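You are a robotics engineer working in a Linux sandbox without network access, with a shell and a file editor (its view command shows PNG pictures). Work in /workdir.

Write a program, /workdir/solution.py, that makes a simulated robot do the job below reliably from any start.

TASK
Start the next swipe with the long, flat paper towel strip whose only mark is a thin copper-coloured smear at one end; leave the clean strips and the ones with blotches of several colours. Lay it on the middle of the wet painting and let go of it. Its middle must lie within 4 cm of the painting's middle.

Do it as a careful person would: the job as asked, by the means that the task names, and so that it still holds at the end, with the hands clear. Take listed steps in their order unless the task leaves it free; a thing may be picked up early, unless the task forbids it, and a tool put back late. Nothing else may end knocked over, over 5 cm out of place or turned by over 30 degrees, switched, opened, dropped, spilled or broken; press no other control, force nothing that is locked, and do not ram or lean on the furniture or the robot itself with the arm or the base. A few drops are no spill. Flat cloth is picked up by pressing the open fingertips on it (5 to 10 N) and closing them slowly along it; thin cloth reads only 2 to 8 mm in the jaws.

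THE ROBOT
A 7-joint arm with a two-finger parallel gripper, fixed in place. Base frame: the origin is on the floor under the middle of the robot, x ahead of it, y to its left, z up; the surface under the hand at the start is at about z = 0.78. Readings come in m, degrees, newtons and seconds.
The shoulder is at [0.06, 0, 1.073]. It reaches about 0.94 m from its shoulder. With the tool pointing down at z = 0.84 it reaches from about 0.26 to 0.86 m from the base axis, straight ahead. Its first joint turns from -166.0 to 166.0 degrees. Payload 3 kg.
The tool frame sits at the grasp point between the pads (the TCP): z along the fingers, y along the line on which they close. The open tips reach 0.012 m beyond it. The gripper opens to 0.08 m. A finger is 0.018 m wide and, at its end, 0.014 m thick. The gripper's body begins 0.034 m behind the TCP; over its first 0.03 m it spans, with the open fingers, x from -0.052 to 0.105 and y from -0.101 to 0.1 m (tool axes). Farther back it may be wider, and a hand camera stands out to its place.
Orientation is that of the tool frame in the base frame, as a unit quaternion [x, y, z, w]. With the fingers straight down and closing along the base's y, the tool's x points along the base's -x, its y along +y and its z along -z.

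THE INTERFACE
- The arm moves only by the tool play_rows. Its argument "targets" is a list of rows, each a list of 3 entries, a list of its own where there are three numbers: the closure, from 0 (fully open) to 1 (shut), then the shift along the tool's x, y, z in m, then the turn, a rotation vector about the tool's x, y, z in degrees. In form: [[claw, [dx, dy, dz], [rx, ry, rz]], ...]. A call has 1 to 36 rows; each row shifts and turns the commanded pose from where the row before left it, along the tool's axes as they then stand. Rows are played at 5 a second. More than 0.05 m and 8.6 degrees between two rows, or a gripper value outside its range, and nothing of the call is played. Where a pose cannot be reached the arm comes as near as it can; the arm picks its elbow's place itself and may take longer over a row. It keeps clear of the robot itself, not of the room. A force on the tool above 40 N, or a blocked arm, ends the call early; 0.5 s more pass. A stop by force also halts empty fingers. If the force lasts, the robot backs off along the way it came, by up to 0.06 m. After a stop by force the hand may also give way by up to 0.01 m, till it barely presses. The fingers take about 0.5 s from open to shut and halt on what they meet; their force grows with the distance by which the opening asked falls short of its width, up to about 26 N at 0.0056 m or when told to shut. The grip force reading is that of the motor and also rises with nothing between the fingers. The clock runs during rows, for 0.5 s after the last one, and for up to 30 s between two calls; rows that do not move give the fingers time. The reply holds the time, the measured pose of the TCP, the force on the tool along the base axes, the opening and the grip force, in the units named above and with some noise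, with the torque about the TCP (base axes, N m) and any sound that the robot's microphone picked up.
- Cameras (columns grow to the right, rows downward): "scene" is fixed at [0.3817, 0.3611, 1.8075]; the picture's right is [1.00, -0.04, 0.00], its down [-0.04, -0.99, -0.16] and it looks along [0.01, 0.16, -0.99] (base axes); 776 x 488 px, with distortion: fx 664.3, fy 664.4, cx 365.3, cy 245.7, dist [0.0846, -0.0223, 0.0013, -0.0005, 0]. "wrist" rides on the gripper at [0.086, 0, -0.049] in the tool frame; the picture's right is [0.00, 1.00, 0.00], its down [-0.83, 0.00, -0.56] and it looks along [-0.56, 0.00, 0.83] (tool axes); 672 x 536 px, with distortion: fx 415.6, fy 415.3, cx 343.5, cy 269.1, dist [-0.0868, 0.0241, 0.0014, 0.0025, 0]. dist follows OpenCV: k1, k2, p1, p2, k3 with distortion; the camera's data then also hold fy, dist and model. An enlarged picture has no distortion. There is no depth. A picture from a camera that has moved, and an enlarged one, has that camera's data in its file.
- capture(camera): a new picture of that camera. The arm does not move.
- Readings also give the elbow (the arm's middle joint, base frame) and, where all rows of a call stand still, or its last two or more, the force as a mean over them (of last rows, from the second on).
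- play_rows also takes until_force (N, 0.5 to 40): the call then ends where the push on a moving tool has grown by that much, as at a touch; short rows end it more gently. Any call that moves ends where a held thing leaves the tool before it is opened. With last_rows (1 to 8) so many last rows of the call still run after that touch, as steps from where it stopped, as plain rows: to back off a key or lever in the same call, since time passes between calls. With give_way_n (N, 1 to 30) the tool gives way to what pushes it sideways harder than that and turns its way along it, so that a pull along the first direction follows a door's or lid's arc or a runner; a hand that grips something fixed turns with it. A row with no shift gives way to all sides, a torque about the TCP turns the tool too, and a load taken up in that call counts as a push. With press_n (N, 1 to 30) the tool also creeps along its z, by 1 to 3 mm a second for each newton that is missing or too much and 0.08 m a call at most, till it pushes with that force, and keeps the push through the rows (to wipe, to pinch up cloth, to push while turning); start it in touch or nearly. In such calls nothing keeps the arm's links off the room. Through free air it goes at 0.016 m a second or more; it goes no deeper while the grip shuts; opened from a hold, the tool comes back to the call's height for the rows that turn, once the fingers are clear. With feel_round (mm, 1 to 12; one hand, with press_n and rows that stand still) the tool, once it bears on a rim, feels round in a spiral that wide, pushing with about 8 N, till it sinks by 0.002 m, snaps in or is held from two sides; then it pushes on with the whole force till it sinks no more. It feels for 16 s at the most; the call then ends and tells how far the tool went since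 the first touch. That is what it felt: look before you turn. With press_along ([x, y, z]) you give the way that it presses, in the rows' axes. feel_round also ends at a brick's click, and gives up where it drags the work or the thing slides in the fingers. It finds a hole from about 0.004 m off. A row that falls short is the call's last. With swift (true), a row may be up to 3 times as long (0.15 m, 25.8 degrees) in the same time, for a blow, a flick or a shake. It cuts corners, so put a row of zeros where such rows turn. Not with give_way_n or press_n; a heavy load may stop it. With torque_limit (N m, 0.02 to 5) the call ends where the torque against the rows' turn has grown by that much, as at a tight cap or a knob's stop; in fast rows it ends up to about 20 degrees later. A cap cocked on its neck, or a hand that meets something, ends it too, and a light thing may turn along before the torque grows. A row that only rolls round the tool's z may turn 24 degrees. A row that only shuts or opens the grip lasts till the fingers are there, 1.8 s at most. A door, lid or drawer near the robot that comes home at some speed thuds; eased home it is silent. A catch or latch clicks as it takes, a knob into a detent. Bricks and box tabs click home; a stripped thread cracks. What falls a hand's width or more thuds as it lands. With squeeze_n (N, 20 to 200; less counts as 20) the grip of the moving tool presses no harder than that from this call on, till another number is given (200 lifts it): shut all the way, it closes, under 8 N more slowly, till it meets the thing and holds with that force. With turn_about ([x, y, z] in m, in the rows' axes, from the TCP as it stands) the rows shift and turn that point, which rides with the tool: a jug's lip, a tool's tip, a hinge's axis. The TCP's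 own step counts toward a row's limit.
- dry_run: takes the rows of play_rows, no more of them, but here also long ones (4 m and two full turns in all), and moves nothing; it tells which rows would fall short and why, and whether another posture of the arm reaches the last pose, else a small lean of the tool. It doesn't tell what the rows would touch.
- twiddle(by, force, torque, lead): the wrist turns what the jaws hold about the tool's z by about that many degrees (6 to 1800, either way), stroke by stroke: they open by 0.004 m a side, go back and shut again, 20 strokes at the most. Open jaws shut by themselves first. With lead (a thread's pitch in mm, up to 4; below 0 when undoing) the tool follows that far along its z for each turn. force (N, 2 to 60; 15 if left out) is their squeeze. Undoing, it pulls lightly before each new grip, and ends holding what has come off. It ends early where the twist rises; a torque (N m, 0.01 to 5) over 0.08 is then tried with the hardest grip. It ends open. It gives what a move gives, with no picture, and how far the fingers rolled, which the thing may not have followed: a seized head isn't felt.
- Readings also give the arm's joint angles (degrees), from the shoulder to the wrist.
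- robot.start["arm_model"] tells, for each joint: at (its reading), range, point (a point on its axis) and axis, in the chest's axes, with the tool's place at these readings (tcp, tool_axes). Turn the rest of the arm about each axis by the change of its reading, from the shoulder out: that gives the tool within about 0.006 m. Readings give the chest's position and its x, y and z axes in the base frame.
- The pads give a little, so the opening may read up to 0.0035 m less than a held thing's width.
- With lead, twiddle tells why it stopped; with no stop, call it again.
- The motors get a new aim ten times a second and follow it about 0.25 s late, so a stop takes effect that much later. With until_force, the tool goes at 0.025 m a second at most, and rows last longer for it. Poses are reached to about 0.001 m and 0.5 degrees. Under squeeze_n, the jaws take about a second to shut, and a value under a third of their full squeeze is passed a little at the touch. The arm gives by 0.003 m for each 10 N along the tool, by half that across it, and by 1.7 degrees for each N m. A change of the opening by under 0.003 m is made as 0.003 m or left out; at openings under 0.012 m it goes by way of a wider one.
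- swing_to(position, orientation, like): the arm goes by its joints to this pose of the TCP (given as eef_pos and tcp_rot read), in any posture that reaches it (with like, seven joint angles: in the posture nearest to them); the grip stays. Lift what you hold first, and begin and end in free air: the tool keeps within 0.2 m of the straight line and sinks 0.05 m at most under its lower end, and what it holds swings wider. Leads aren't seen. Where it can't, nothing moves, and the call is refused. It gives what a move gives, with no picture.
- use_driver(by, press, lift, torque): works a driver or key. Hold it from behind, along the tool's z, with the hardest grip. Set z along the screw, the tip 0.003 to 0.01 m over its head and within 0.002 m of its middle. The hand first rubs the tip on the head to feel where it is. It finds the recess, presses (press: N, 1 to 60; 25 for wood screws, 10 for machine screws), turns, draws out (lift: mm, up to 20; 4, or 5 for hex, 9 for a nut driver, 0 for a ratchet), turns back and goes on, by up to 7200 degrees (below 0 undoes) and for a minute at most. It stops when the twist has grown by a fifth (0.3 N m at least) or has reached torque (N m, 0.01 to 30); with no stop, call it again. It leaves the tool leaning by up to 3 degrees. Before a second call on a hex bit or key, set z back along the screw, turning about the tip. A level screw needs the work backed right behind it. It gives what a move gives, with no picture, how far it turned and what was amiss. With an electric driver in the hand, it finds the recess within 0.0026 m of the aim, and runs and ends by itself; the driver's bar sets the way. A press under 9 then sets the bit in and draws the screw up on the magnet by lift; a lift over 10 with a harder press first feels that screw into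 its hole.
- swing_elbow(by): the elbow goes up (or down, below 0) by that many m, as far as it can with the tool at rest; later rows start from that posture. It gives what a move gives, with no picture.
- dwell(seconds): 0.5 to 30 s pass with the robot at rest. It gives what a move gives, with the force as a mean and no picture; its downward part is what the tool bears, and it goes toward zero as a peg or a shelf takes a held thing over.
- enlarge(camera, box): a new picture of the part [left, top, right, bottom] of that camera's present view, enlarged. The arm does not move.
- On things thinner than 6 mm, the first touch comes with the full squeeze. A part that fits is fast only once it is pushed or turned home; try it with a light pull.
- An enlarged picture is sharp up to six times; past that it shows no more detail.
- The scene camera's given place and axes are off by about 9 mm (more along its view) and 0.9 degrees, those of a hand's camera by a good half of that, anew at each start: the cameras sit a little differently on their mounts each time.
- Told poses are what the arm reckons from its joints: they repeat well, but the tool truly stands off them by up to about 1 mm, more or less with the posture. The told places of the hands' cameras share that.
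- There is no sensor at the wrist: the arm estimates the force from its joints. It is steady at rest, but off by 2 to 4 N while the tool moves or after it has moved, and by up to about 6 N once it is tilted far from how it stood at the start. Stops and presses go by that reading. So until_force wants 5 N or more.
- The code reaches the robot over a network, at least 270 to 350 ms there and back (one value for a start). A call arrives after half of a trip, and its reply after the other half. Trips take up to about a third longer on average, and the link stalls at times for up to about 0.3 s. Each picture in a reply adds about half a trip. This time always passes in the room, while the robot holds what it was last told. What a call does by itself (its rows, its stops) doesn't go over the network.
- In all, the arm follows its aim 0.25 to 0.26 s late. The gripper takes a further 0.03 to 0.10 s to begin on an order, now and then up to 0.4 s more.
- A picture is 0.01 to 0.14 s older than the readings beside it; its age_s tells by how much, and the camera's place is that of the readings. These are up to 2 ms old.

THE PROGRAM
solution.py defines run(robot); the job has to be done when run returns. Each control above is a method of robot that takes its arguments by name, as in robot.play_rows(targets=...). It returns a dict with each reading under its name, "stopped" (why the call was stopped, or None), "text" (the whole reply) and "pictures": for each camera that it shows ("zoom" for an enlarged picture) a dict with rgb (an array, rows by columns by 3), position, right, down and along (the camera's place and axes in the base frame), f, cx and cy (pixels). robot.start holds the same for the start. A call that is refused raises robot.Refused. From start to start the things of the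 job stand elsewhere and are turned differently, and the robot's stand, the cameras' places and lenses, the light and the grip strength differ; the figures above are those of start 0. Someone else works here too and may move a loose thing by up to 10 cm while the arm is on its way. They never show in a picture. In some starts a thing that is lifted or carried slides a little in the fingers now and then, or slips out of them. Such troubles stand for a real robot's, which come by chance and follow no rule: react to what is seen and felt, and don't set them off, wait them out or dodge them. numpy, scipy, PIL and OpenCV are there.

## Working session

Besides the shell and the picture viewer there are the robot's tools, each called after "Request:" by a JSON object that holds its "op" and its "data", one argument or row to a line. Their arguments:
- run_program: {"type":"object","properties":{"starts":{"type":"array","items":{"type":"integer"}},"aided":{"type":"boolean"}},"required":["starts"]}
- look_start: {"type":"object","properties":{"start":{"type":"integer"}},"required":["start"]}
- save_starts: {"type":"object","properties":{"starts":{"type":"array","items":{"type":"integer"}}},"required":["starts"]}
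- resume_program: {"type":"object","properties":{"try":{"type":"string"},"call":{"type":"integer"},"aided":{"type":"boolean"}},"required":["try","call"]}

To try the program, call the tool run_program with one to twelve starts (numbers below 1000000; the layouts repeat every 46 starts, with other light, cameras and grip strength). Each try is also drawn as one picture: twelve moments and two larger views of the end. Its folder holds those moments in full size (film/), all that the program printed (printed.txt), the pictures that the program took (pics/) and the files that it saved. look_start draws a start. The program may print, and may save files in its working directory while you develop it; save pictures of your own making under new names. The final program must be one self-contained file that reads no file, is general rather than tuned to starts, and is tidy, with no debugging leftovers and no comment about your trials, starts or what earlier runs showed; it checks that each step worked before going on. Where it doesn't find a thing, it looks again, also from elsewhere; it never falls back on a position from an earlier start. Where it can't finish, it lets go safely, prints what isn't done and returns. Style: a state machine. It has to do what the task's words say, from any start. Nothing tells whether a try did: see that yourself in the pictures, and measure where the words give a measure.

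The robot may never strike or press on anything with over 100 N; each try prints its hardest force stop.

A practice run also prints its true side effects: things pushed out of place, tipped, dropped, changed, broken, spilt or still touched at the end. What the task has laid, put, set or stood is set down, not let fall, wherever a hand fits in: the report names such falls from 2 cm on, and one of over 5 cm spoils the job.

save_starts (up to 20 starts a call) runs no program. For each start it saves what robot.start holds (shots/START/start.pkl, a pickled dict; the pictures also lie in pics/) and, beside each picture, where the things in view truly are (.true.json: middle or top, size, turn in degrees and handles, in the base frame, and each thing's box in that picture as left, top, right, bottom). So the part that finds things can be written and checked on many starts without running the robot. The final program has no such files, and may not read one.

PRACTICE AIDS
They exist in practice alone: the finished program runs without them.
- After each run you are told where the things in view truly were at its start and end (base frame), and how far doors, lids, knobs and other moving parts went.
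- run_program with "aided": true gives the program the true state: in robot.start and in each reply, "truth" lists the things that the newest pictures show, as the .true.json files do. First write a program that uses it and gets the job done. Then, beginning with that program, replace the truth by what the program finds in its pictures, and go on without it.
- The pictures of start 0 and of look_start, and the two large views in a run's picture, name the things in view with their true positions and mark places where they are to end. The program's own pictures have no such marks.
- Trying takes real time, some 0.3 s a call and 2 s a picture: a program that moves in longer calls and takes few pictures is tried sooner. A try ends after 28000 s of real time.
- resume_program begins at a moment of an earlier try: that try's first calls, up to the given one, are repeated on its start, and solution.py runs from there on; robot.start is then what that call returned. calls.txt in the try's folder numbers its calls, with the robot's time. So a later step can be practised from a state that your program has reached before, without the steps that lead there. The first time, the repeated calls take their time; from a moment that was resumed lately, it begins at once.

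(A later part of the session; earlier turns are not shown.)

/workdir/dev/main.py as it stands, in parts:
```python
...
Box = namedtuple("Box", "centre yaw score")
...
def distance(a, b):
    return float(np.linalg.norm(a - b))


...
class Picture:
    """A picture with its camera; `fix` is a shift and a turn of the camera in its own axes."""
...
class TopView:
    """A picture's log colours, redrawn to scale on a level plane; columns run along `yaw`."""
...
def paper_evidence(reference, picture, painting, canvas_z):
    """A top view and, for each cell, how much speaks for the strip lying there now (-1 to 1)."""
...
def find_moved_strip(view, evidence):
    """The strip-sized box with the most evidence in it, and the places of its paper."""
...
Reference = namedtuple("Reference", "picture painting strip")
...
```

```bash
cd /workdir; wc -l dev/main.py; cat dev/main.py
```

```text
870 dev/main.py
"""Lays the paper towel strip with the copper smear at its end on the middle of the wet painting.

The scene camera finds the painting and tells the strips apart. Two looks with the wrist camera
calibrate both cameras and give the canvas's height. The strip is pinched across its width near
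its middle, which raises a ridge that keeps it spread out, and is set down with the hand leaning
outward for reach. A last picture measures where it lies.
"""
from collections import Counter, namedtuple
from enum import Enum, auto

import cv2
import numpy as np
from scipy import ndimage
from scipy.optimize import least_squares
from scipy.spatial.transform import Rotation

# Lengths are in metres, angles in degrees, forces in newtons.
TABLE_Z = 0.78
CANVAS_SIZE = (0.406, 0.305)
CANVAS_HEIGHT = 0.04            # first guess; it is measured
STRIP_SIZE = (0.225, 0.065)
TOLERANCE = 0.04

SHOULDER = np.array([0.06, 0.0])
UPRIGHT_REACH = 0.79            # from the shoulder, with the fingers straight down
FULL_OPENING = 0.08
TIP_LENGTH = 0.0135             # from the TCP to a surface that the tips touch through paper
BODY_CORNER = (0.105, 0.034)    # of the gripper's body: beside the TCP and behind it
FINGER_ROW = 0.7                # the fingers show below this share of the wrist picture
TRAVEL_Z = 1.07

PINCH_OPENING = 0.043
PINCH_FORCE = 7.0
PINCH_LEAD = 0.017              # the strip's middle lies this far ahead of the fingers
HELD_OPENING = 0.0007
RELEASE_GAP = 0.011             # keeps the hand out of the wet paint

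# Geometry

Box = namedtuple("Box", "centre yaw score")
Pose = namedtuple("Pose", "place z yaw tilt", defaults=[0.0])
Tie = namedtuple("Tie", "scene wrist scene_pixels wrist_pixels on_canvas")


def heading(yaw):
    return np.array([np.cos(np.radians(yaw)), np.sin(np.radians(yaw))])


def bearing(vector):
    return np.degrees(np.arctan2(vector[1], vector[0]))


def wrap(angle, period=360.0):
    return (angle + period / 2) % period - period / 2


def distance(a, b):
    return float(np.linalg.norm(a - b))


def at_height(places, z):
    places = np.asarray(places, float)
    return np.concatenate([places, np.full(places.shape[:-1] + (1,), z)], -1)


def inside(places, box, size, margin=0.0):
    offset = places - box.centre
    return ((np.abs(offset @ heading(box.yaw)) < size[0] / 2 + margin)
            & (np.abs(offset @ heading(box.yaw + 90)) < size[1] / 2 + margin))


def outward(box):
    """The same box with its yaw pointing away from the robot."""
    away = bearing(box.centre - SHOULDER)
    return box._replace(yaw=away + wrap(box.yaw - away, 180))


def circle(centre, radius):
    return centre + radius * heading(np.arange(0, 360, 15)).T


# Pictures

class Picture:
    """A picture with its camera; `fix` is a shift and a turn of the camera in its own axes."""

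    def __init__(self, data, fix):
        self.data = data
        self.rgb = data["rgb"]
        axes = np.column_stack([data["right"], data["down"], data["along"]])
        self.position = np.asarray(data["position"]) + axes @ fix[:3]
        self.axes = axes @ Rotation.from_rotvec(fix[3:]).as_matrix()
        self.focal = np.array([data["f"], data.get("fy", data["f"])])
        self.middle = np.array([data["cx"], data["cy"]])
        self.dist = np.asarray(data.get("dist", np.zeros(5)), float)
        self.size = np.array(self.rgb.shape[1::-1])

    def project(self, points):
        local = (points - self.position) @ self.axes
        depth = np.maximum(local[..., 2], 1e-3)
        x, y = local[..., 0] / depth, local[..., 1] / depth
        k1, k2, p1, p2, k3 = self.dist
        r2 = x * x + y * y
        radial = 1 + r2 * (k1 + r2 * (k2 + r2 * k3))
        bent = np.stack([x * radial + 2 * p1 * x * y + p2 * (r2 + 2 * x * x),
                         y * radial + p1 * (r2 + 2 * y * y) + 2 * p2 * x * y], -1)
        in_field = r2 < np.sum((0.65 * self.size / self.focal) ** 2)
        return np.where(in_field[..., None], bent, np.stack([x, y], -1)) * self.focal + self.middle

    def on_plane(self, pixels, z):
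        bent = ((np.asarray(pixels, float) - self.middle) / self.focal).reshape(-1, 1, 2)
        rays = at_height(cv2.undistortPoints(bent, np.eye(3), self.dist)[:, 0], 1.0) @ self.axes.T
        return self.position[:2] + rays[:, :2] * ((z - self.position[2]) / rays[:, 2])[:, None]


class TopView:
    """A picture's log colours, redrawn to scale on a level plane; columns run along `yaw`."""

    def __init__(self, picture, z, centre, yaw, span, step):
        self.centre, self.yaw, self.step = centre, yaw, step
        self.half = int(np.ceil(span / 2 / step))
        cells = np.arange(2 * self.half + 1)
        self.places = self.place(np.stack(np.meshgrid(cells, cells), -1))
        pixels = picture.project(at_height(self.places, z))
        limit = picture.size * [1, picture.data.get("clear_rows", 1)] - 2
        self.seen = np.all((pixels > 1) & (pixels < limit), -1)
        spread = step * picture.focal[0] / distance(at_height(centre, z), picture.position)
        smooth = cv2.GaussianBlur(picture.rgb.astype(np.float32), (0, 0), max(0.4 * spread, 0.3))
        self.log = np.log(8 + cv2.remap(smooth, pixels.astype(np.float32), None, cv2.INTER_LINEAR,
                                        borderMode=cv2.BORDER_REPLICATE))

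    def place(self, cells):
        offset = (np.asarray(cells, float) - self.half) * self.step
        return (self.centre + offset[..., :1] * heading(self.yaw)
                + offset[..., 1:] * heading(self.yaw - 90))

    def tint(self):
        """The log colours relative to the white of this view."""
        pale = self.log[self.seen & (np.ptp(self.log, axis=2) < 0.45)]
        if len(pale) < 100:
            return self.log - np.log(255)
        low, high = np.percentile(pale[:, 0], [88, 98])
        return self.log - np.median(pale[(pale[:, 0] >= low) & (pale[:, 0] <= high)], axis=0)


# Fitting boxes to top views

def shifted(image, cols, rows):
    """Each cell gets the value that lies so many columns and rows farther on."""
    return cv2.warpAffine(image, np.float32([[1, 0, -cols], [0, 1, -rows]]), image.shape[::-1])


def box_mean(image, cols, rows):
    odd = [2 * int(n / 2) + 1 for n in (cols, rows)]
    return cv2.blur(image.astype(np.float32), odd, borderType=cv2.BORDER_CONSTANT)


def best_boxes(view, layers, turns, scorer, count=1):
    """Scores the layers of a top view at each turn and gives the best places, the best first."""
    shape = view.seen.shape
    best, best_turn = np.full(shape, -9.0, np.float32), np.zeros(shape)
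    for turn in turns:
        matrix = cv2.getRotationMatrix2D((view.half, view.half), -float(turn), 1.0)
        turned = [cv2.warpAffine(layer.astype(np.float32), matrix, shape) for layer in layers]
        score = cv2.warpAffine(scorer(*turned).astype(np.float32), matrix, shape, borderValue=-9.0,
                               flags=cv2.INTER_LINEAR | cv2.WARP_INVERSE_MAP)
        best_turn[score > best] = turn
        best = np.maximum(best, score)
    boxes = []
    for _ in range(count):
        row, col = np.unravel_index(best.argmax(), shape)
        boxes.append(Box(view.places[row, col], view.yaw + best_turn[row, col], best[row, col]))
        best[inside(view.places, boxes[-1], STRIP_SIZE, 0.01)] = -9.0
    return boxes


# The painting

def paint_patches(picture, z):
    """The middles of the largest patches of strong, mixed colours."""
    view = TopView(picture, z, picture.on_plane(picture.size / 2, z)[0], 0.0, 1.8, 0.004)
    tint = view.tint()
    vivid = view.seen & (np.ptp(tint, axis=2) > 0.45) & (tint.max(2) > -1.2)
    labels, count = ndimage.label(ndimage.binary_closing(vivid, iterations=3))
    index = np.arange(1, count + 1)
    shares = [ndimage.sum(vivid & (tint.argmax(2) == c), labels, index) for c in range(3)]
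    amount = np.cbrt(np.prod(shares, axis=0)) * view.step ** 2
    return [view.places[labels == index[i]].mean(0)
            for i in np.argsort(-amount)[:2] if amount[i] > 0.001]


def fit_canvas(view, turns):
    """The canvas-sized box that holds paint and has the clearest outline."""
    length, width = np.array(CANVAS_SIZE) / view.step

    def scorer(grey, seen, paint):
        outline = 0.0
        for dx, dy in ((1, 0), (-1, 0), (0, 1), (0, -1)):
            drop = shifted(grey, -dx, -dy) - shifted(grey, dx, dy)
            ripple = np.abs(shifted(grey, dy, dx) - shifted(grey, -dy, -dx))
            edge = np.tanh(np.maximum(np.abs(drop) - ripple, 0) / 0.08)
            edge *= np.where(drop > 0, 1.0, 0.6) * (1 - shifted(paint, 2 * dx, 2 * dy))
            side = box_mean(np.where(seen > 0.99, edge, 0.25), abs(dy) * length, abs(dx) * width)
            tries = [shifted(side, dx * (length / 2 + slack), dy * (width / 2 + slack))
                     - 0.01 * slack ** 2 for slack in range(-2, 3)]
            outline += np.max(tries, axis=0) * (width if dx else length) / (2 * (length + width))
        return outline * np.minimum(box_mean(paint, length, width) / 0.12, 1)

    vivid = view.seen & (np.ptp(view.tint(), axis=2) > 0.45)
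    layers = [view.log.mean(2), ndimage.binary_erosion(view.seen, iterations=2), vivid]
    return best_boxes(view, layers, turns, scorer)[0]


def find_painting(picture, z):
    for centre in paint_patches(picture, z):
        box = fit_canvas(TopView(picture, z, centre, 0.0, 0.76, 0.003), np.arange(-90, 90, 1.5))
        if box.score > 0.45:
            view = TopView(picture, z, box.centre, box.yaw, 0.48, 0.002)
            return fit_canvas(view, np.arange(-2, 2.1, 0.5))
    return None


# The strips

def fit_strips(view, turns, count):
    """Strip-sized boxes that are plain white and stand out at both sides, wherever they can."""
    length, width = np.array(STRIP_SIZE) / view.step
    gap = max(0.003 / view.step, 1.5)

    def scorer(red, seen, flawed):
        def edge(dx, dy):
            drop = shifted(red, -gap * dx, -gap * dy) - shifted(red, gap * dx, gap * dy)
            steep = shifted(red, -dx, -dy) - shifted(red, dx, dy)
            shown = shifted(seen, -gap * dx, -gap * dy) * shifted(seen, gap * dx, gap * dy) > 0.99
            strength = np.clip(drop / 0.12, -0.3, 1.0) + 0.1 * np.tanh(steep / 0.2)
            return shifted(strength * shown, dx * length / 2, dy * width / 2)

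        sides = np.minimum(edge(0, 1), edge(0, -1))
        score = length * box_mean(sides, length, 1)
        for dx in (-1, 1):
            corners = shifted(box_mean(sides, width / 2, 1), dx * (length - width / 2) / 2, 0)
            score += width * np.minimum(box_mean(edge(dx, 0), 1, width), corners)
        return score / (length + width) - 2 * box_mean(flawed, length - 4 * gap, width - 4 * gap)

    tint = view.tint()
    smooth = cv2.GaussianBlur(view.log[..., 0], (0, 0), 0.7)
    rough = cv2.morphologyEx(smooth, cv2.MORPH_GRADIENT, np.ones((3, 3))) > 0.1
    flaws = view.seen & (rough | (tint[..., 0] < -0.55) | (np.ptp(tint, axis=2) > 0.18))
    boxes = best_boxes(view, [smooth, view.seen, flaws], turns, scorer, count)
    return [outward(box) for box in boxes if box.score > 0.36]


def smear_distance(picture, strip):
    """How far the nearest thin copper smear is from an end of a strip that has no other mark."""
    view = TopView(picture, TABLE_Z, strip.centre, strip.yaw, 0.46, 0.0007)
    face = view.seen & inside(view.places, strip, STRIP_SIZE, -0.009)
    if not face.any():
        return np.inf
    tint = view.log - np.median(view.log[face], axis=0)
    warmth, redness = tint[..., 0] - tint[..., 2], tint[..., 0] - tint[..., 1]
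    copper = (view.seen & (warmth > 0.22) & (tint[..., 0] > -0.5)
              & (redness > 0.35 * warmth) & (redness < 0.85 * warmth))
    blotches = face & (np.ptp(tint, axis=2) > 0.35) & ~copper
    if blotches.sum() * view.step ** 2 > 2e-5:
        return np.inf
    white = (np.ptp(tint, axis=2) < 0.18) & (tint[..., 0] > -0.17)
    ends = np.array([strip.centre + along * STRIP_SIZE[0] * heading(strip.yaw)
                     + across * STRIP_SIZE[1] * heading(strip.yaw + 90)
                     for along in (-0.5, 0.5) for across in np.linspace(-0.5, 0.5, 7)])
    labels, count = ndimage.label(ndimage.binary_closing(copper, iterations=2))
    nearest = np.inf
    for label in range(1, count + 1):
        mark = labels == label
        length = max(cv2.minAreaRect(np.argwhere(mark).astype(np.float32))[1]) * view.step
        if not 0.016 < length < 0.07 or mark.sum() * view.step ** 2 > length ** 2 / 3.5:
            continue
        rim = ndimage.maximum_filter(mark, 17) & ~ndimage.maximum_filter(mark, 7)
        if white[rim].mean() > 0.7:
            gaps = np.linalg.norm(ends - view.places[mark].mean(0), axis=1)
            nearest = min(nearest, gaps.min())
    return nearest


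def colour_change(before, after, steady):
    """How much brighter and how much warmer each cell has become, the exposure aside."""
    change = cv2.GaussianBlur(after.log - before.log, (0, 0), 0.002 / after.step)
    change -= np.median(change[steady], axis=0)
    return change.mean(2), change[..., 0] - change[..., 2]


def paper_evidence(reference, picture, painting, canvas_z):
    """A top view and, for each cell, how much speaks for the strip lying there now (-1 to 1)."""
    old = reference.painting
    turn = wrap(painting.yaw - old.yaw, 180)
    centre = (reference.strip.centre + painting.centre) / 2
    offset = centre - painting.centre
    old_centre = old.centre + np.linalg.norm(offset) * heading(bearing(offset) - turn)
    grid = (1.0, 0.002)

    before, after = (TopView(p, TABLE_Z, centre, 0.0, *grid) for p in (reference.picture, picture))
    seen = before.seen & after.seen
    brighter, warmer = colour_change(before, after, seen)
    tint = after.tint()
    pale = (np.ptp(tint, axis=2) < 0.2) & (tint[..., 0] > -0.6)
    stayed = (brighter > -0.1) & (warmer > -0.014)
    came = (brighter > 0.07) | ((warmer > 0.014) & (brighter > -0.1))
    paper = np.where(inside(after.places, reference.strip, STRIP_SIZE), stayed, came) & pale
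    on_table = np.where(paper, 1.0, -0.6) * (seen & ~inside(after.places, old, CANVAS_SIZE))

    before = TopView(reference.picture, canvas_z, old_centre, -turn, *grid)
    after = TopView(picture, canvas_z, centre, 0.0, *grid)
    canvas = inside(after.places, painting, CANVAS_SIZE)
    seen = before.seen & after.seen
    brighter, warmer = colour_change(before, after, seen & canvas)
    on_canvas = np.where((np.abs(brighter) > 0.06) | (np.abs(warmer) > 0.02), 1.0, -0.6) * seen
    return after, np.where(canvas, on_canvas, on_table)


def find_moved_strip(view, evidence):
    """The strip-sized box with the most evidence in it, and the places of its paper."""
    length, width = np.array(STRIP_SIZE) / view.step
    box = best_boxes(view, [evidence], np.arange(-90, 90, 3),
                     lambda layer: box_mean(layer, 0.9 * length, 0.85 * width))[0]
    if box.score < 0.1:
        return None, None
    solid = ndimage.binary_opening(ndimage.binary_closing(evidence > 0, iterations=2), iterations=4)
< truncated lines 329-552 >
...play(rows + [self.row()] * 2, press_n=PINCH_FORCE)
        self.holding = self.reading["opening"] >= HELD_OPENING

    def release(self):
        self.holding = False
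        self.play(self.finger_rows(0.056, 5))

    def capture(self, camera):
        data = self.robot.capture(camera=camera)["pictures"][camera]
        if camera == "wrist":
            data = dict(data, clear_rows=FINGER_ROW)
        return Picture(data, self.fixes[camera])

    def enlarge(self, places):
        """An enlarged scene picture of the part of the table that holds these places."""
        scene = Picture(self.robot.start["pictures"]["scene"], self.fixes["scene"])
        pixels = scene.project(at_height(places, TABLE_Z))
        low = np.clip(pixels.min(0), 0, scene.size - 100)
        high = np.clip(pixels.max(0), low + 100, scene.size)
        reply = self.robot.enlarge(camera="scene", box=[int(v) for v in (*low, *high)])
        return Picture(reply["pictures"]["zoom"], self.fixes["scene"])


# The job

class State(Enum):
    SURVEY = auto()
    MEASURE = auto()
    APPROACH = auto()
    PINCH = auto()
    CARRY = auto()
    LAY = auto()
    PUT_BACK = auto()
    INSPECT = auto()
    DONE = auto()


Reference = namedtuple("Reference", "picture painting strip")
MAX_VISITS = 6


class Job:
    """Each state is a method that does one step, checks it and names the next state."""

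    def __init__(self, robot):
        self.arm = Arm(robot)
        self.visits = Counter()
        scene = Picture(robot.start["pictures"]["scene"], np.zeros(6))
        self.work_bearing = bearing(scene.on_plane(scene.middle, TABLE_Z)[0] - SHOULDER)
        self.canvas_z = TABLE_Z + CANVAS_HEIGHT
        self.height_error = 0.0     # felt heights less seen ones
        self.painting = None
        self.strip = None
        self.other_strips = []
        self.reference = None       # the table as it was before the strip was touched
        self.paper = None           # the places that a creased strip covers
        self.lead = PINCH_LEAD
        self.landing = None

    def run(self):
        steps = {State.SURVEY: self.survey, State.MEASURE: self.measure,
                 State.APPROACH: self.approach, State.PINCH: self.pinch, State.CARRY: self.carry,
                 State.LAY: self.lay, State.PUT_BACK: self.put_back, State.INSPECT: self.inspect}
        state = State.SURVEY
        while state is not State.DONE:
            self.visits[state] += 1
            if self.visits[state] > MAX_VISITS:
                raise CannotFinish(f"the step '{state.name.lower()}' keeps failing")
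            try:
                state = steps[state]()
            except StripLost:
                print("The strip has slipped out of the fingers.")
                state = State.INSPECT

    def park(self, side=-1):
        """Draws the open hand out of the scene camera's view of the work."""
        self.arm.rise(TABLE_Z + 0.15)
        self.arm.opening = FULL_OPENING
        yaw = self.work_bearing + 40 * side
        self.arm.move(Pose(SHOULDER + 0.32 * heading(yaw), TRAVEL_Z, yaw))

    def survey(self):
        """Finds the painting and the strip; every further visit looks from somewhere else."""
        look = self.visits[State.SURVEY]
        camera = "scene" if look <= 3 else "wrist"
        if camera == "wrist":
            yaw = self.work_bearing + 30 * (look - 5)
            self.arm.move(Pose(SHOULDER + 0.38 * heading(yaw), TRAVEL_Z + 0.1, yaw, 10))
        elif look > 1:
            self.park(-1 if look == 2 else 1)
        picture = self.arm.capture(camera)
        self.painting = find_painting(picture, self.canvas_z) or self.painting
        self.strip = self.strip or self.choose_strip(picture, camera, 0.025 if look == 1 else 0.125)
        if self.painting and self.strip:
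            return State.MEASURE
        if look == MAX_VISITS:
            raise CannotFinish(f"the {'strip' if self.painting else 'painting'} was not found")
        return State.SURVEY

    def choose_strip(self, picture, camera, limit):
        """The unblotched strip whose end is nearest to a copper smear, and within the limit."""
        centre = SHOULDER + 0.5 * heading(self.work_bearing)
        view = TopView(picture, TABLE_Z, centre, 0.0, 1.3, 0.0025)
        strips = fit_strips(view, np.arange(-90, 90, 2), 5)
        gaps = []
        for strip in strips:
            close = self.arm.enlarge(circle(strip.centre, 0.21)) if camera == "scene" else picture
            gaps.append(smear_distance(close, strip))
        if min(gaps, default=np.inf) > limit:
            return None
        chosen = strips.pop(int(np.argmin(gaps)))
        self.other_strips = strips
        return chosen

    def overview(self):
        home = self.reference.strip if self.reference else self.strip
        return self.arm.enlarge(np.r_[circle(home.centre, 0.2), circle(self.painting.centre, 0.3)])

    def over_strip(self, height):
        place = self.strip.centre - 0.05 * heading(self.strip.yaw)
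        self.arm.move(Pose(place, TABLE_Z + height, self.strip.yaw))
        return self.arm.capture("wrist")

    def measure(self):
        """Calibrates the cameras against each other and measures the painting with them."""
        self.park()
        scene = self.overview()
        self.painting = find_painting(scene, self.canvas_z) or self.painting
        away = bearing(self.painting.centre - SHOULDER)
        yaw = away + np.copysign(30, wrap(away - self.strip.yaw))
        place = self.painting.centre - 0.16 * heading(yaw)
        self.arm.move(self.arm.within_reach(Pose(place, TRAVEL_Z, yaw, 5)))
        far = self.arm.capture("wrist")
        near = self.over_strip(0.22)
        ties = [tie_pictures(scene, far, self.painting, self.painting.centre, True),
                tie_pictures(scene, near, self.painting, self.strip.centre, False),
                tie_pictures(scene, far, self.painting, place, False)]
        now = follow_painting(scene, self.painting, self.overview(), self.canvas_z)
        if not (ties[0] and ties[1]) or (now and now is not self.painting):
            return State.MEASURE
        fixes = self.arm.fixes
        fixes["scene"], fixes["wrist"], height = calibrate(
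            [tie for tie in ties if tie], near, self.arm.position, finger_column([far, near]))
        self.canvas_z = TABLE_Z + height
        scene = Picture(scene.data, fixes["scene"])
        painting, strip = find_painting(scene, self.canvas_z), self.follow_strip(scene)
        if not (painting and strip):
            return State.MEASURE
        self.painting, self.strip = painting, strip
        self.reference = Reference(scene, painting, strip)
        self.strip = self.follow_strip(Picture(near.data, fixes["wrist"])) or strip
        return State.APPROACH

    def follow_strip(self, picture):
        """The chosen strip in a new picture, even if someone has shifted it."""
        last = self.strip
        view = TopView(picture, TABLE_Z, last.centre, last.yaw, 0.6, 0.002)
        strips = [strip for strip in fit_strips(view, np.arange(-90, 90, 2), 3)
                  if distance(strip.centre, last.centre) < 0.15
                  and not any(distance(strip.centre, other.centre) < 0.06
                              and abs(wrap(strip.yaw - other.yaw, 180)) < 15
                              for other in self.other_strips)]
        if not strips:
            return None
        rough = max(strips, key=lambda strip: strip.score - 3 * distance(strip.centre, last.centre))
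        view = TopView(picture, TABLE_Z, rough.centre, rough.yaw, 0.28, 0.001)
        fine = fit_strips(view, np.arange(-3, 3.1, 0.5), 1)
        return fine[0] if fine and distance(fine[0].centre, rough.centre) < 0.01 else rough

    def approach(self):
        """Checks from close by that the strip still lies where the hand is going."""
        strip = self.follow_strip(self.over_strip(0.08))
        if strip and distance(strip.centre, self.strip.centre) < 0.012:
            self.strip = strip
            return State.PINCH
        strip = self.follow_strip(self.over_strip(0.25))
        if not strip:
            return State.MEASURE
        self.strip = strip
        return State.APPROACH

    def grip_pose(self):
        """A level spot of the strip, as near as possible to the best one, and its lead."""
        strip = self.strip
        ahead, aside = heading(strip.yaw), heading(strip.yaw + 90)
        for lead in sorted(PINCH_LEAD + np.arange(-0.1, 0.08, 0.01),
                           key=lambda lead: abs(lead - PINCH_LEAD)):
            place = strip.centre - lead * ahead
            if self.paper is not None:
                band = self.paper[np.abs((self.paper - place) @ ahead) < 0.012]
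                if len(band) < 100:
                    continue
                place = place + np.percentile((band - place) @ aside, [3, 97]).mean() * aside
            tips = place + np.outer([-0.03, 0.03], aside)
            if distance(place, SHOULDER) > UPRIGHT_REACH:
                continue
            if inside(tips, self.painting, CANVAS_SIZE, -0.012).all():
                return Pose(place, self.canvas_z + TIP_LENGTH, strip.yaw), lead
            if not inside(tips, self.painting, CANVAS_SIZE, 0.03).any():
                return Pose(place, TABLE_Z + TIP_LENGTH, strip.yaw), lead
        raise CannotFinish("the strip lies where the fingers cannot pinch it")

    def hang(self):
        """The height above a surface at which the held strip is clear of it."""
        return 0.085 + abs(self.lead)

    def pinch(self):
        """Pinches the strip across its width and lifts it."""
        grip, self.lead = self.grip_pose()
        self.arm.opening = PINCH_OPENING if self.paper is None else PINCH_OPENING + 0.007
        if distance(self.arm.pose.place, grip.place) > 0.06:
            self.arm.move(self.arm.within_reach(grip._replace(z=self.canvas_z + 0.08)))
        self.arm.move(grip._replace(z=grip.z + 0.035), 0.12)
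        self.arm.move(grip._replace(z=grip.z + 0.009), 0.06)
        if self.arm.touch(grip):
            self.arm.pinch()
        if not self.arm.holding:
            print("The pinch did not take the strip.")
            self.arm.release()
            return State.INSPECT
        self.height_error = self.arm.position[2] - grip.z
        self.arm.rise(self.canvas_z + self.hang(), 0.1)
        return State.CARRY

    def landing_pose(self, middle, z, yaw, tilt):
        """Where the hand lets go so that the strip's middle comes to lie at `middle`."""
        lean = np.radians(tilt)
        lowest = max(TIP_LENGTH, BODY_CORNER[0] * np.sin(lean) - BODY_CORNER[1] * np.cos(lean))
        return Pose(middle - self.lead * heading(yaw),
                    z + self.height_error + lowest + RELEASE_GAP, yaw, tilt)

    def hover(self):
        """Goes above the landing, offset so that a long hanging end is drawn out on the way down."""
        offset = np.sign(self.lead) * 1.5 * max(abs(self.lead) - PINCH_LEAD, 0)
        above = self.landing._replace(place=self.landing.place + offset * heading(self.landing.yaw),
                                      z=self.canvas_z + self.hang())
        self.arm.move(self.arm.within_reach(above), 0.11)

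    def carry(self):
        """Brings the strip over the painting's middle and checks that this has not moved."""
        yaw = bearing(self.painting.centre - SHOULDER)
        options = ((20, 0), (25, 0), (25, 0.008), (25, 0.016), (25, 0.024), (33, 0.018), (33, 0.03))
        poses = (self.landing_pose(self.painting.centre - short * heading(yaw), self.canvas_z,
                                   yaw, tilt) for tilt, short in options)
        self.landing = next(filter(self.arm.reaches, poses), None)
        if self.landing is None:
            if self.lead < 0:
                return State.PUT_BACK
            raise CannotFinish("the painting's middle is out of reach")
        self.hover()
        painting = self.see_painting(self.overview())
        if painting is None:
            self.arm.move(self.arm.pose._replace(place=self.reference.strip.centre), 0.11)
            picture = self.overview()
            painting = self.see_painting(picture) or find_painting(picture, self.canvas_z)
            if painting is None:
                return State.CARRY
            self.hover()
        moved = distance(painting.centre, self.painting.centre) > 0.006
        self.painting = painting
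        return State.CARRY if moved else State.LAY

    def see_painting(self, picture):
        return follow_painting(self.reference.picture, self.reference.painting, picture,
                               self.canvas_z)

    def lay(self):
        """Lowers the strip until it rests, opens the fingers and lifts them off it."""
        self.arm.move(self.landing, 0.035)
        self.arm.release()
        back = self.landing.place - 0.04 * heading(self.landing.yaw)
        self.arm.move(self.landing._replace(place=back, z=self.landing.z + 0.1), 0.12)
        return State.INSPECT

    def put_back(self):
        """Lays the strip where it came from, to be gripped anew or to be left there."""
        home = self.reference.strip
        self.arm.rise(self.canvas_z + self.hang(), 0.1)
        self.landing = self.landing_pose(home.centre, TABLE_Z, home.yaw, 0)
        self.hover()
        return self.lay()

    def inspect(self):
        """Looks where the strip has come to lie, with the hand out of the way."""
        self.park()
        picture = self.overview()
        painting = self.see_painting(picture) or find_painting(picture, self.canvas_z)
        if painting is None:
            return State.INSPECT
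        self.painting = painting
        evidence = paper_evidence(self.reference, picture, painting, self.canvas_z)
        strip, self.paper = find_moved_strip(*evidence)
        if strip is None:
            return State.INSPECT
        self.strip = strip
        miss = distance(strip.centre, painting.centre)
        print(f"The strip's middle lies {100 * miss:.1f} cm from the painting's middle.")
        return State.DONE if miss < TOLERANCE - 0.004 else State.PINCH

    def let_go(self):
        """Sets down what is held, if that can be done, and clears the hand."""
        for step in (self.put_back, self.arm.release):
            if self.arm.holding:
                self.attempt(step)
        self.attempt(self.park)

    def attempt(self, step):
        try:
            step()
        except (CannotFinish, StripLost, self.arm.robot.Refused) as trouble:
            print(f"While clearing up: {trouble!r}")


def run(robot):
    job = Job(robot)
    try:
        job.run()
        print("Done: the strip lies on the middle of the painting and the hand is clear.")
    except (CannotFinish, robot.Refused) as trouble:
        job.let_go()
        print(f"Not done: the strip is not known to lie on the painting's middle, as {trouble}.")
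```

```bash
cd /workdir; cat dev/harness.py dev/mk.sh; ls runs runs/011_start20 runs/011_start20/pics; cat runs/011_start20/log.txt; cat runs/011_start20/calls.txt
```

```text
# ---- development harness (not part of the final program)
import pickle as _pk, os as _os
_run = run
def _pick(plist):
    for i,p in enumerate(plist):
        try: _os.close(_os.open(f'/workdir/dev/q/{i}',_os.O_CREAT|_os.O_EXCL)); return p
        except FileExistsError: pass
def run(robot):
    mode=_pick(MODES); log=open('log.txt','w'); np.set_printoptions(precision=4,suppress=True,linewidth=200)
    if mode: print('MODE',mode)
    def wrapm(name):
        f=getattr(Job,name)
        def g(self,*a):
            if name=='carry' and mode and mode[0]=='drop' and self.visits[State.CARRY]==1:
                yaw=bearing(self.painting.centre-SHOULDER); p=self.arm.pose; k=mode[1]
                self.arm.move(Pose(p.place*(1-k)+k*self.painting.centre,p.z,p.yaw+k*wrap(yaw-p.yaw),20*k),.11)
                self.arm.opening=.02; r=[self.arm.row()]*3; self.arm.opening=0; self.arm.play(r+[self.arm.row()]*2)
            if name=='pinch' and mode and mode[0]=='miss':
                globals()['PINCH_OPENING']=mode[1] if self.visits[State.PINCH]==1 else .043
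            try: r=f(self,*a); return r
            finally:
                print(name,'t',self.arm.reading['clock'],self.arm.position,'op',self.arm.reading['opening'],'P',self.painting and (self.painting.centre,round(float(self.painting.yaw),1),round(float(self.painting.score),2)),'S',self.strip and (self.strip.centre,round(float(self.strip.yaw),1),round(float(self.strip.score),2)),'cz %.4f he %.4f lead %.3f'%(self.canvas_z,self.height_error,self.lead),self.landing if name=='carry' else '',self.arm.fixes if name=='measure' else '',file=log,flush=True)
        setattr(Job,name,g)
    for n in 'survey measure approach pinch carry lay put_back inspect'.split(): wrapm(n)
    cnt=Counter()
    def wrapf(name,conv):
        f=globals()[name]
        def g(*a):
            r=f(*a); cnt[name]+=1; conv(a,r,cnt[name]); return r
        globals()[name]=g
    def pic(p): return dict(p.data,position=p.position,right=p.axes[:,0],down=p.axes[:,1],along=p.axes[:,2])
    wrapf('paper_evidence',lambda a,r,n:_pk.dump((pic(a[0].picture),tuple(a[0].painting),tuple(a[0].strip),pic(a[1]),tuple(a[2]),a[3]),open(f'ev{n}.pkl','wb')))
    wrapf('smear_distance',lambda a,r,n:print('  smear',a[1].centre,round(float(a[1].score),2),round(r,4),file=log))
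    wrapf('finger_column',lambda a,r,n:print('  column',r,file=log))
    wrapf('matching_places',lambda a,r,n:print('  match',None if r is None else r.shape[1],file=log,end=''))
    _run(robot)
#!/bin/bash
cd /workdir; rm -f dev/q/*; (cat dev/main.py dev/harness.py; echo "MODES=${1:-[]}") > solution.py; python -m py_compile solution.py; date
runs:
003_start0
004_start0
005_start0
005_start1
006_start14
007_start14
007_start28
007_start4
008_start11
008_start2
008_start20
008_start30
009_start1
010_start139
010_start185
010_start231
010_start47
010_start93
011_start20

runs/011_start20:
calls.txt
ev1.pkl
film
film.png
log.txt
pics
printed.txt
solution.py

runs/011_start20/pics:
000_scene.json
000_scene.png
000_wrist.json
000_wrist.png
001_scene.json
001_scene.png
002_zoom.json
002_zoom.png
004_zoom.json
004_zoom.png
005_zoom.json
005_zoom.png
008_zoom.json
008_zoom.png
012_wrist.json
012_wrist.png
014_wrist.json
014_wrist.png
015_zoom.json
015_zoom.png
018_wrist.json
018_wrist.png
030_zoom.json
030_zoom.png
037_zoom.json
037_zoom.png
  smear [0.2871 0.2721] 1.18 inf
  smear [0.1796 0.4796] 0.83 0.0073
  smear [0.6071 0.2096] 0.41 inf
survey t 0.0 [0.0386 0.4258 0.9856] op 0.0801 P (array([0.5715, 0.686 ]), -47.0, 0.62) S (array([0.1796, 0.4796]), 38.0, 0.83) cz 0.8200 he 0.0000 lead 0.017  
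  match 61  match 55  match 6  match 94  column 351.5
measure t 23.1 [0.1405 0.4477 1.    ] op 0.0801 P (array([0.5485, 0.6777]), -46.5, 0.66) S (array([0.1704, 0.4736]), 37.5, 0.81) cz 0.8194 he 0.0000 lead 0.017  {'scene': array([ 0.0034,  0.0005,  0.0306,  0.008 ,  0.0104, -0.0108]), 'wrist': array([-0.002 ,  0.0048, -0.0058,  0.0058,  0.0008,  0.002 ])}
approach t 31.9 [0.1314 0.4431 0.8599] op 0.0801 P (array([0.5485, 0.6777]), -46.5, 0.66) S (array([0.1696, 0.473 ]), 37.5, 0.7) cz 0.8194 he 0.0000 lead 0.017  
pinch t 48.0 [0.1564 0.4624 0.918 ] op 0.0018 P (array([0.5485, 0.6777]), -46.5, 0.66) S (array([0.1696, 0.473 ]), 37.5, 0.7) cz 0.8194 he -0.0004 lead 0.017  
  match 35carry t 54.5 [0.5385 0.6649 0.9208] op 0.0018 P (array([0.5485, 0.6777]), -46.5, 0.66) S (array([0.1696, 0.473 ]), 37.5, 0.7) cz 0.8194 he -0.0004 lead 0.017 Pose(place=array([0.5386, 0.6639]), z=np.float64(0.8435463051650285), yaw=np.float64(54.21155505701792), tilt=20) 
lay t 62.7 [0.5151 0.6306 0.9436] op 0.0559 P (array([0.5485, 0.6777]), -46.5, 0.66) S (array([0.1696, 0.473 ]), 37.5, 0.7) cz 0.8194 he -0.0004 lead 0.017  
  match 68inspect t 67.2 [0.3709 0.0679 1.0693] op 0.0798 P (array([0.5485, 0.6777]), -46.5, 0.66) S (array([0.5997, 0.613 ]), 135.0, 0.95) cz 0.8194 he -0.0004 lead 0.017  
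pinch t 67.2 [0.3709 0.0679 1.0693] op 0.0798 P (array([0.5485, 0.6777]), -46.5, 0.66) S (array([0.5997, 0.613 ]), 135.0, 0.95) cz 0.8194 he -0.0004 lead 0.017  
1 0.2 s capture
2 6.3 s enlarge
3 7.1 s enlarge
4 7.9 s enlarge
5 12.2 s play_rows
6 12.7 s enlarge
7 15.3 s dry_run
8 19.2 s play_rows
9 19.5 s capture
10 23.1 s play_rows
11 23.5 s capture
12 24.2 s enlarge
13 31.9 s play_rows
14 32.3 s capture
15 35.5 s play_rows
16 37.1 s play_rows
17 39.1 s play_rows
18 45.6 s play_rows
19 48.0 s play_rows
20 48.4 s dry_run
21 48.8 s dry_run
22 54.5 s play_rows
23 54.9 s enlarge
24 58.6 s play_rows
25 60.7 s play_rows
26 62.7 s play_rows
27 67.2 s play_rows
28 67.6 s enlarge
29 69.6 s play_rows
```

```bash
cd /workdir; sed -n 320,560p dev/main.py
```

```text
    """The strip-sized box with the most evidence in it, and the places of its paper."""
    length, width = np.array(STRIP_SIZE) / view.step
    box = best_boxes(view, [evidence], np.arange(-90, 90, 3),
                     lambda layer: box_mean(layer, 0.9 * length, 0.85 * width))[0]
    if box.score < 0.1:
        return None, None
    solid = ndimage.binary_opening(ndimage.binary_closing(evidence > 0, iterations=2), iterations=4)
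    paper = view.places[solid & inside(view.places, box, STRIP_SIZE, 0.015)]
    if len(paper) < 0.35 * length * width:
        return None, None
    return outward(box._replace(centre=paper.mean(0))), paper


# Matching pictures

def matching_places(first, second, usable, radius):
    """The places of the same spots in two top views of one grid, as far as they move as one."""
    a, b = (cv2.GaussianBlur(view.log.mean(2), (0, 0), 1.0) for view in (first, second))
    half, far = 12, int(radius / first.step)
    inner = [ndimage.minimum_filter(mask, 2 * half + 3, mode="constant")
             for mask in (usable & first.seen, second.seen)]
    corners = cv2.goodFeaturesToTrack(a, 120, 0.003, 8, mask=inner[0].astype(np.uint8), blockSize=7)
    if corners is None:
        return None
    b, allowed = np.pad(b, far + half, "edge"), np.pad(inner[1], far)
    pairs = []
    for col, row in corners[:, 0].astype(int):
        patch = a[row - half:row + half + 1, col - half:col + half + 1]
        around = b[row:row + 2 * (far + half) + 1, col:col + 2 * (far + half) + 1]
        match = cv2.matchTemplate(around, patch, cv2.TM_CCOEFF_NORMED)
        shown = allowed[row:row + 2 * far + 1, col:col + 2 * far + 1]
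        _, peak, _, (u, v) = cv2.minMaxLoc(match * shown)
        if peak > 0.85 and 0 < u < 2 * far and 0 < v < 2 * far:
            du, dv = (np.clip(0.5 * (m[0] - m[2]) / min(m[0] - 2 * m[1] + m[2], -1e-6), -1, 1)
                      for m in (match[v, u - 1:u + 2], match[v - 1:v + 2, u]))
            pairs.append([[col, row], [col + u + du - far, row + v + dv - far]])
    if len(pairs) < 6:
        return None
    cells = np.ascontiguousarray(np.float32(pairs).swapaxes(0, 1))
    _, inliers = cv2.estimateAffinePartial2D(*cells, ransacReprojThreshold=0.004 / first.step)
    return first.place(cells[:, inliers[:, 0] > 0]) if inliers.sum() >= 6 else None


def follow_painting(old_picture, old, picture, z):
    """Where the painting of an earlier picture is now, from whatever part of it shows."""
    views = [TopView(p, z, old.centre, old.yaw, 0.7, 0.0015) for p in (old_picture, picture)]
    places = matching_places(*views, inside(views[0].places, old, CANVAS_SIZE), 0.13)
    if places is None:
        return None
    if np.median(np.linalg.norm(places[1] - places[0], axis=1)) < 0.002:
        return old
    middles = places.mean(1)
    before, after = (places - middles[:, None]) @ [1, 1j]
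    turn = np.degrees(np.angle(np.vdot(before, after)))
    offset = old.centre - middles[0]
    centre = middles[1] + np.linalg.norm(offset) * heading(bearing(offset) + turn)
    return Box(centre, old.yaw + turn, old.score)


def tie_pictures(scene, wrist, painting, centre, on_canvas):
    """Spots on the canvas, or on the table, that both cameras show."""
    z = TABLE_Z + CANVAS_HEIGHT * on_canvas
    views = [TopView(picture, z, centre, 0.0, 0.6, 0.0015) for picture in (scene, wrist)]
    if on_canvas:
        usable = inside(views[0].places, painting, CANVAS_SIZE)
    else:
        usable = ~inside(views[0].places, painting, CANVAS_SIZE, 0.03)
    places = matching_places(*views, usable, 0.07)
    if places is None:
        return None
    return Tie(scene.data, wrist.data, scene.project(at_height(places[0], z)),
               wrist.project(at_height(places[1], z)), on_canvas)


def finger_column(pictures):
    """The column midway between the two finger pads, which are dark in all the wrist pictures."""
    brightest = np.max([p.rgb.max(2) / np.percentile(p.rgb, 90) for p in pictures], axis=0)
    dark = brightest[int(FINGER_ROW * len(brightest)):] < 0.42
    labels, count = ndimage.label(ndimage.binary_opening(dark, iterations=4))
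    if count < 2:
        return None
    areas = np.bincount(labels.ravel())[1:]
    pads = np.argsort(-areas)[:2]
    if areas[pads[1]] < 0.6 * areas[pads[0]]:
        return None
    left, right = sorted((np.nonzero(labels == pad + 1)[1] for pad in pads), key=np.mean)
    return (np.percentile(left, 98) + np.percentile(right, 2)) / 2


def calibrate(ties, wrist, tcp, column):
    """The cameras' mounting errors and the canvas's height that make the ties agree.

    `column` is where the point `tcp` shows in the picture `wrist`, if that is known.
    """
    spread = np.r_[0.009, 0.009, 0.018, np.radians([0.9] * 3),
                   [0.004] * 3, np.radians([0.5] * 3), 0.01]

    def misfit(scaled):
        x = scaled * spread
        gaps = []
        for tie in ties:
            z = TABLE_Z + (CANVAS_HEIGHT + x[12]) * tie.on_canvas
            gaps.append(Picture(tie.scene, x[:6]).on_plane(tie.scene_pixels, z)
                        - Picture(tie.wrist, x[6:12]).on_plane(tie.wrist_pixels, z))
        gaps = np.concatenate(gaps).ravel() / 0.001
        aside = 0.0 if column is None else Picture(wrist.data, x[6:12]).project(tcp)[0] - column
        return np.r_[np.sign(gaps) * np.sqrt(np.log1p(gaps ** 2)) / 2, aside / 1.5, scaled]

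    x = least_squares(misfit, np.zeros(13)).x * spread
    return x[:6], x[6:12], CANVAS_HEIGHT + x[12]


# The robot

class CannotFinish(Exception):
    """The job has to be given up; the text says why."""


class StripLost(Exception):
    """The strip is no longer between the fingers."""


def orientation(pose):
    """The fingers point down, leaning by `tilt` toward `yaw`, and close across that direction."""
    return Rotation.from_euler("ZY", [pose.yaw, 180 - pose.tilt], degrees=True)


class Arm:
    """Moves and pictures in terms of the base frame."""

    def __init__(self, robot):
        self.robot = robot
        self.reading = robot.start
        self.opening = FULL_OPENING
        self.holding = False
        self.fixes = {"scene": np.zeros(6), "wrist": np.zeros(6)}

    @property
    def position(self):
        return np.array(self.reading["eef_pos"])

    @property
    def rotation(self):
        return Rotation.from_quat(self.reading["tcp_rot"])

    @property
    def pose(self):
        _, y_axis, z_axis = self.rotation.as_matrix().T
        yaw = bearing(y_axis) - 90
        tilt = np.degrees(np.arctan2(z_axis[:2] @ heading(yaw), -z_axis[2]))
        return Pose(self.position[:2], self.position[2], yaw, tilt)

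    def row(self, shift=(0, 0, 0), turn=(0, 0, 0)):
        closure = 1 - self.opening / FULL_OPENING
        return [float(closure), [float(v) for v in shift], [float(v) for v in turn]]

    def play(self, rows, **options):
        """Plays the rows and tells why they were stopped, if they were."""
        for first in range(0, len(rows), 36):
            self.reading = self.robot.play_rows(targets=rows[first:first + 36], **options)
            if self.holding and self.reading["opening"] < HELD_OPENING:
                self.holding = False
                raise StripLost
            if self.reading["stopped"]:
                break
        return self.reading["stopped"]

    def rows_to(self, pose, speed):
        """Rows that lead to the pose on an arc about the shoulder, easing in and out."""
        start, rotation = self.position, self.rotation
        polar = np.array([[distance(p[:2], SHOULDER), bearing(p[:2] - SHOULDER), p[2]]
                          for p in (start, at_height(pose.place, pose.z))])
        change = polar[1] - polar[0]
        change[1] = wrap(change[1])
        turn = (rotation.inv() * orientation(pose)).as_rotvec(degrees=True)
        length = np.linalg.norm(change * [1, np.radians(polar[:, 0].max()), 1])
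        count = int(max(length / (0.2 * speed), np.linalg.norm(turn) / 8))
        shares = np.r_[0, np.arange(count + 1) + 0.5, count + 1] / (count + 1)
        points = [at_height(SHOULDER + radius * heading(angle), z)
                  for radius, angle, z in polar[0] + shares[:, None] * change]
        rows = []
        for share, part, shift in zip(shares, np.diff(shares), np.diff(points, axis=0)):
            axes = rotation * Rotation.from_rotvec(share * turn, degrees=True)
            rows.append(self.row(axes.inv().apply(shift), part * turn))
        return rows

    def move(self, pose, speed=0.22):
        for _ in range(2):
            stopped = self.play(self.rows_to(pose, speed))
            if distance(self.position, at_height(pose.place, pose.z)) < 0.012:
                return
        raise CannotFinish(f"the arm did not get where it had to ({stopped or 'out of reach'})")

    def rise(self, z, speed=0.15):
        if self.position[2] < z - 0.005:
            self.move(self.within_reach(self.pose._replace(z=z)), speed)

    def reaches(self, pose):
        """Whether the pose can be reached with a little to spare."""
        place = pose.place + 0.005 * heading(bearing(pose.place - SHOULDER))
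        back = self.rotation.inv()
        row = self.row(back.apply(at_height(place, pose.z) - self.position),
                       (back * orientation(pose)).as_rotvec(degrees=True))
        return "would fall short" not in self.robot.dry_run(targets=[row])["text"]

    def within_reach(self, pose):
        """The pose, drawn in toward the shoulder as far as needed."""
        for _ in range(15):
            if distance(pose.place, SHOULDER) < 0.7 or self.reaches(pose):
                break
            pose = pose._replace(place=pose.place - 0.012 * heading(bearing(pose.place - SHOULDER)))
        return pose

    def touch(self, pose):
        """Sinks toward and past the pose until the tips bear; tells whether that was near it."""
        for _ in range(3):
            stopped = self.play(self.rows_to(pose._replace(z=pose.z - 0.012), 0.015), until_force=5)
            if self.position[2] < pose.z + 0.004:
                return bool(stopped)
        return self.position[2] < pose.z + 0.008

    def finger_rows(self, opening, count):
        rows = []
        for self.opening in np.linspace(self.opening, opening, count + 1)[1:]:
            rows.append(self.row())
        return rows

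    def pinch(self):
        """Presses the tips on the paper and shuts them slowly along it."""
        rows = [self.row()] * 4 + self.finger_rows(0.0, 11)
        self.play(rows + [self.row()] * 2, press_n=PINCH_FORCE)
        self.holding = self.reading["opening"] >= HELD_OPENING

    def release(self):
        self.holding = False
        self.play(self.finger_rows(0.056, 5))

    def capture(self, camera):
        data = self.robot.capture(camera=camera)["pictures"][camera]
        if camera == "wrist":
            data = dict(data, clear_rows=FINGER_ROW)
```

```bash
cd /workdir; cat > dev/ev.py <<'E'
import sys,pickle; sys.path.insert(0,'dev')
from main import *
def load(f):
    rp,rpa,rs,p,pa,cz=pickle.load(open(f,'rb'))
    ref=Reference(Picture(rp,np.zeros(6)),Box(*rpa),Box(*rs)); return ref,Picture(p,np.zeros(6)),Box(*pa),cz
if __name__=='__main__':
    ref,pic,pa,cz=load(sys.argv[1])
    view,ev=paper_evidence(ref,pic,pa,cz)
    s,paper=find_moved_strip(view,ev); print(s, s and distance(s.centre,pa.centre))
    a=TopView(ref.picture,cz,view.centre,0,1.0,0.002)
    im=lambda v:np.clip(np.exp(v.log)-8,0,255).astype(np.uint8)*v.seen[...,None]
    e=np.repeat(np.clip(128+127*ev,0,255).astype(np.uint8)[...,None],3,2)
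    cv2.imwrite('dev/o.png',np.hstack([im(a),im(view),e])[...,::-1])
E
python dev/ev.py runs/011_start20/ev1.pkl
```

```text
Box(centre=array([0.5996627 , 0.61295871]), yaw=np.float64(135.0), score=np.float32(0.94987226)) 0.08246073244334397
```

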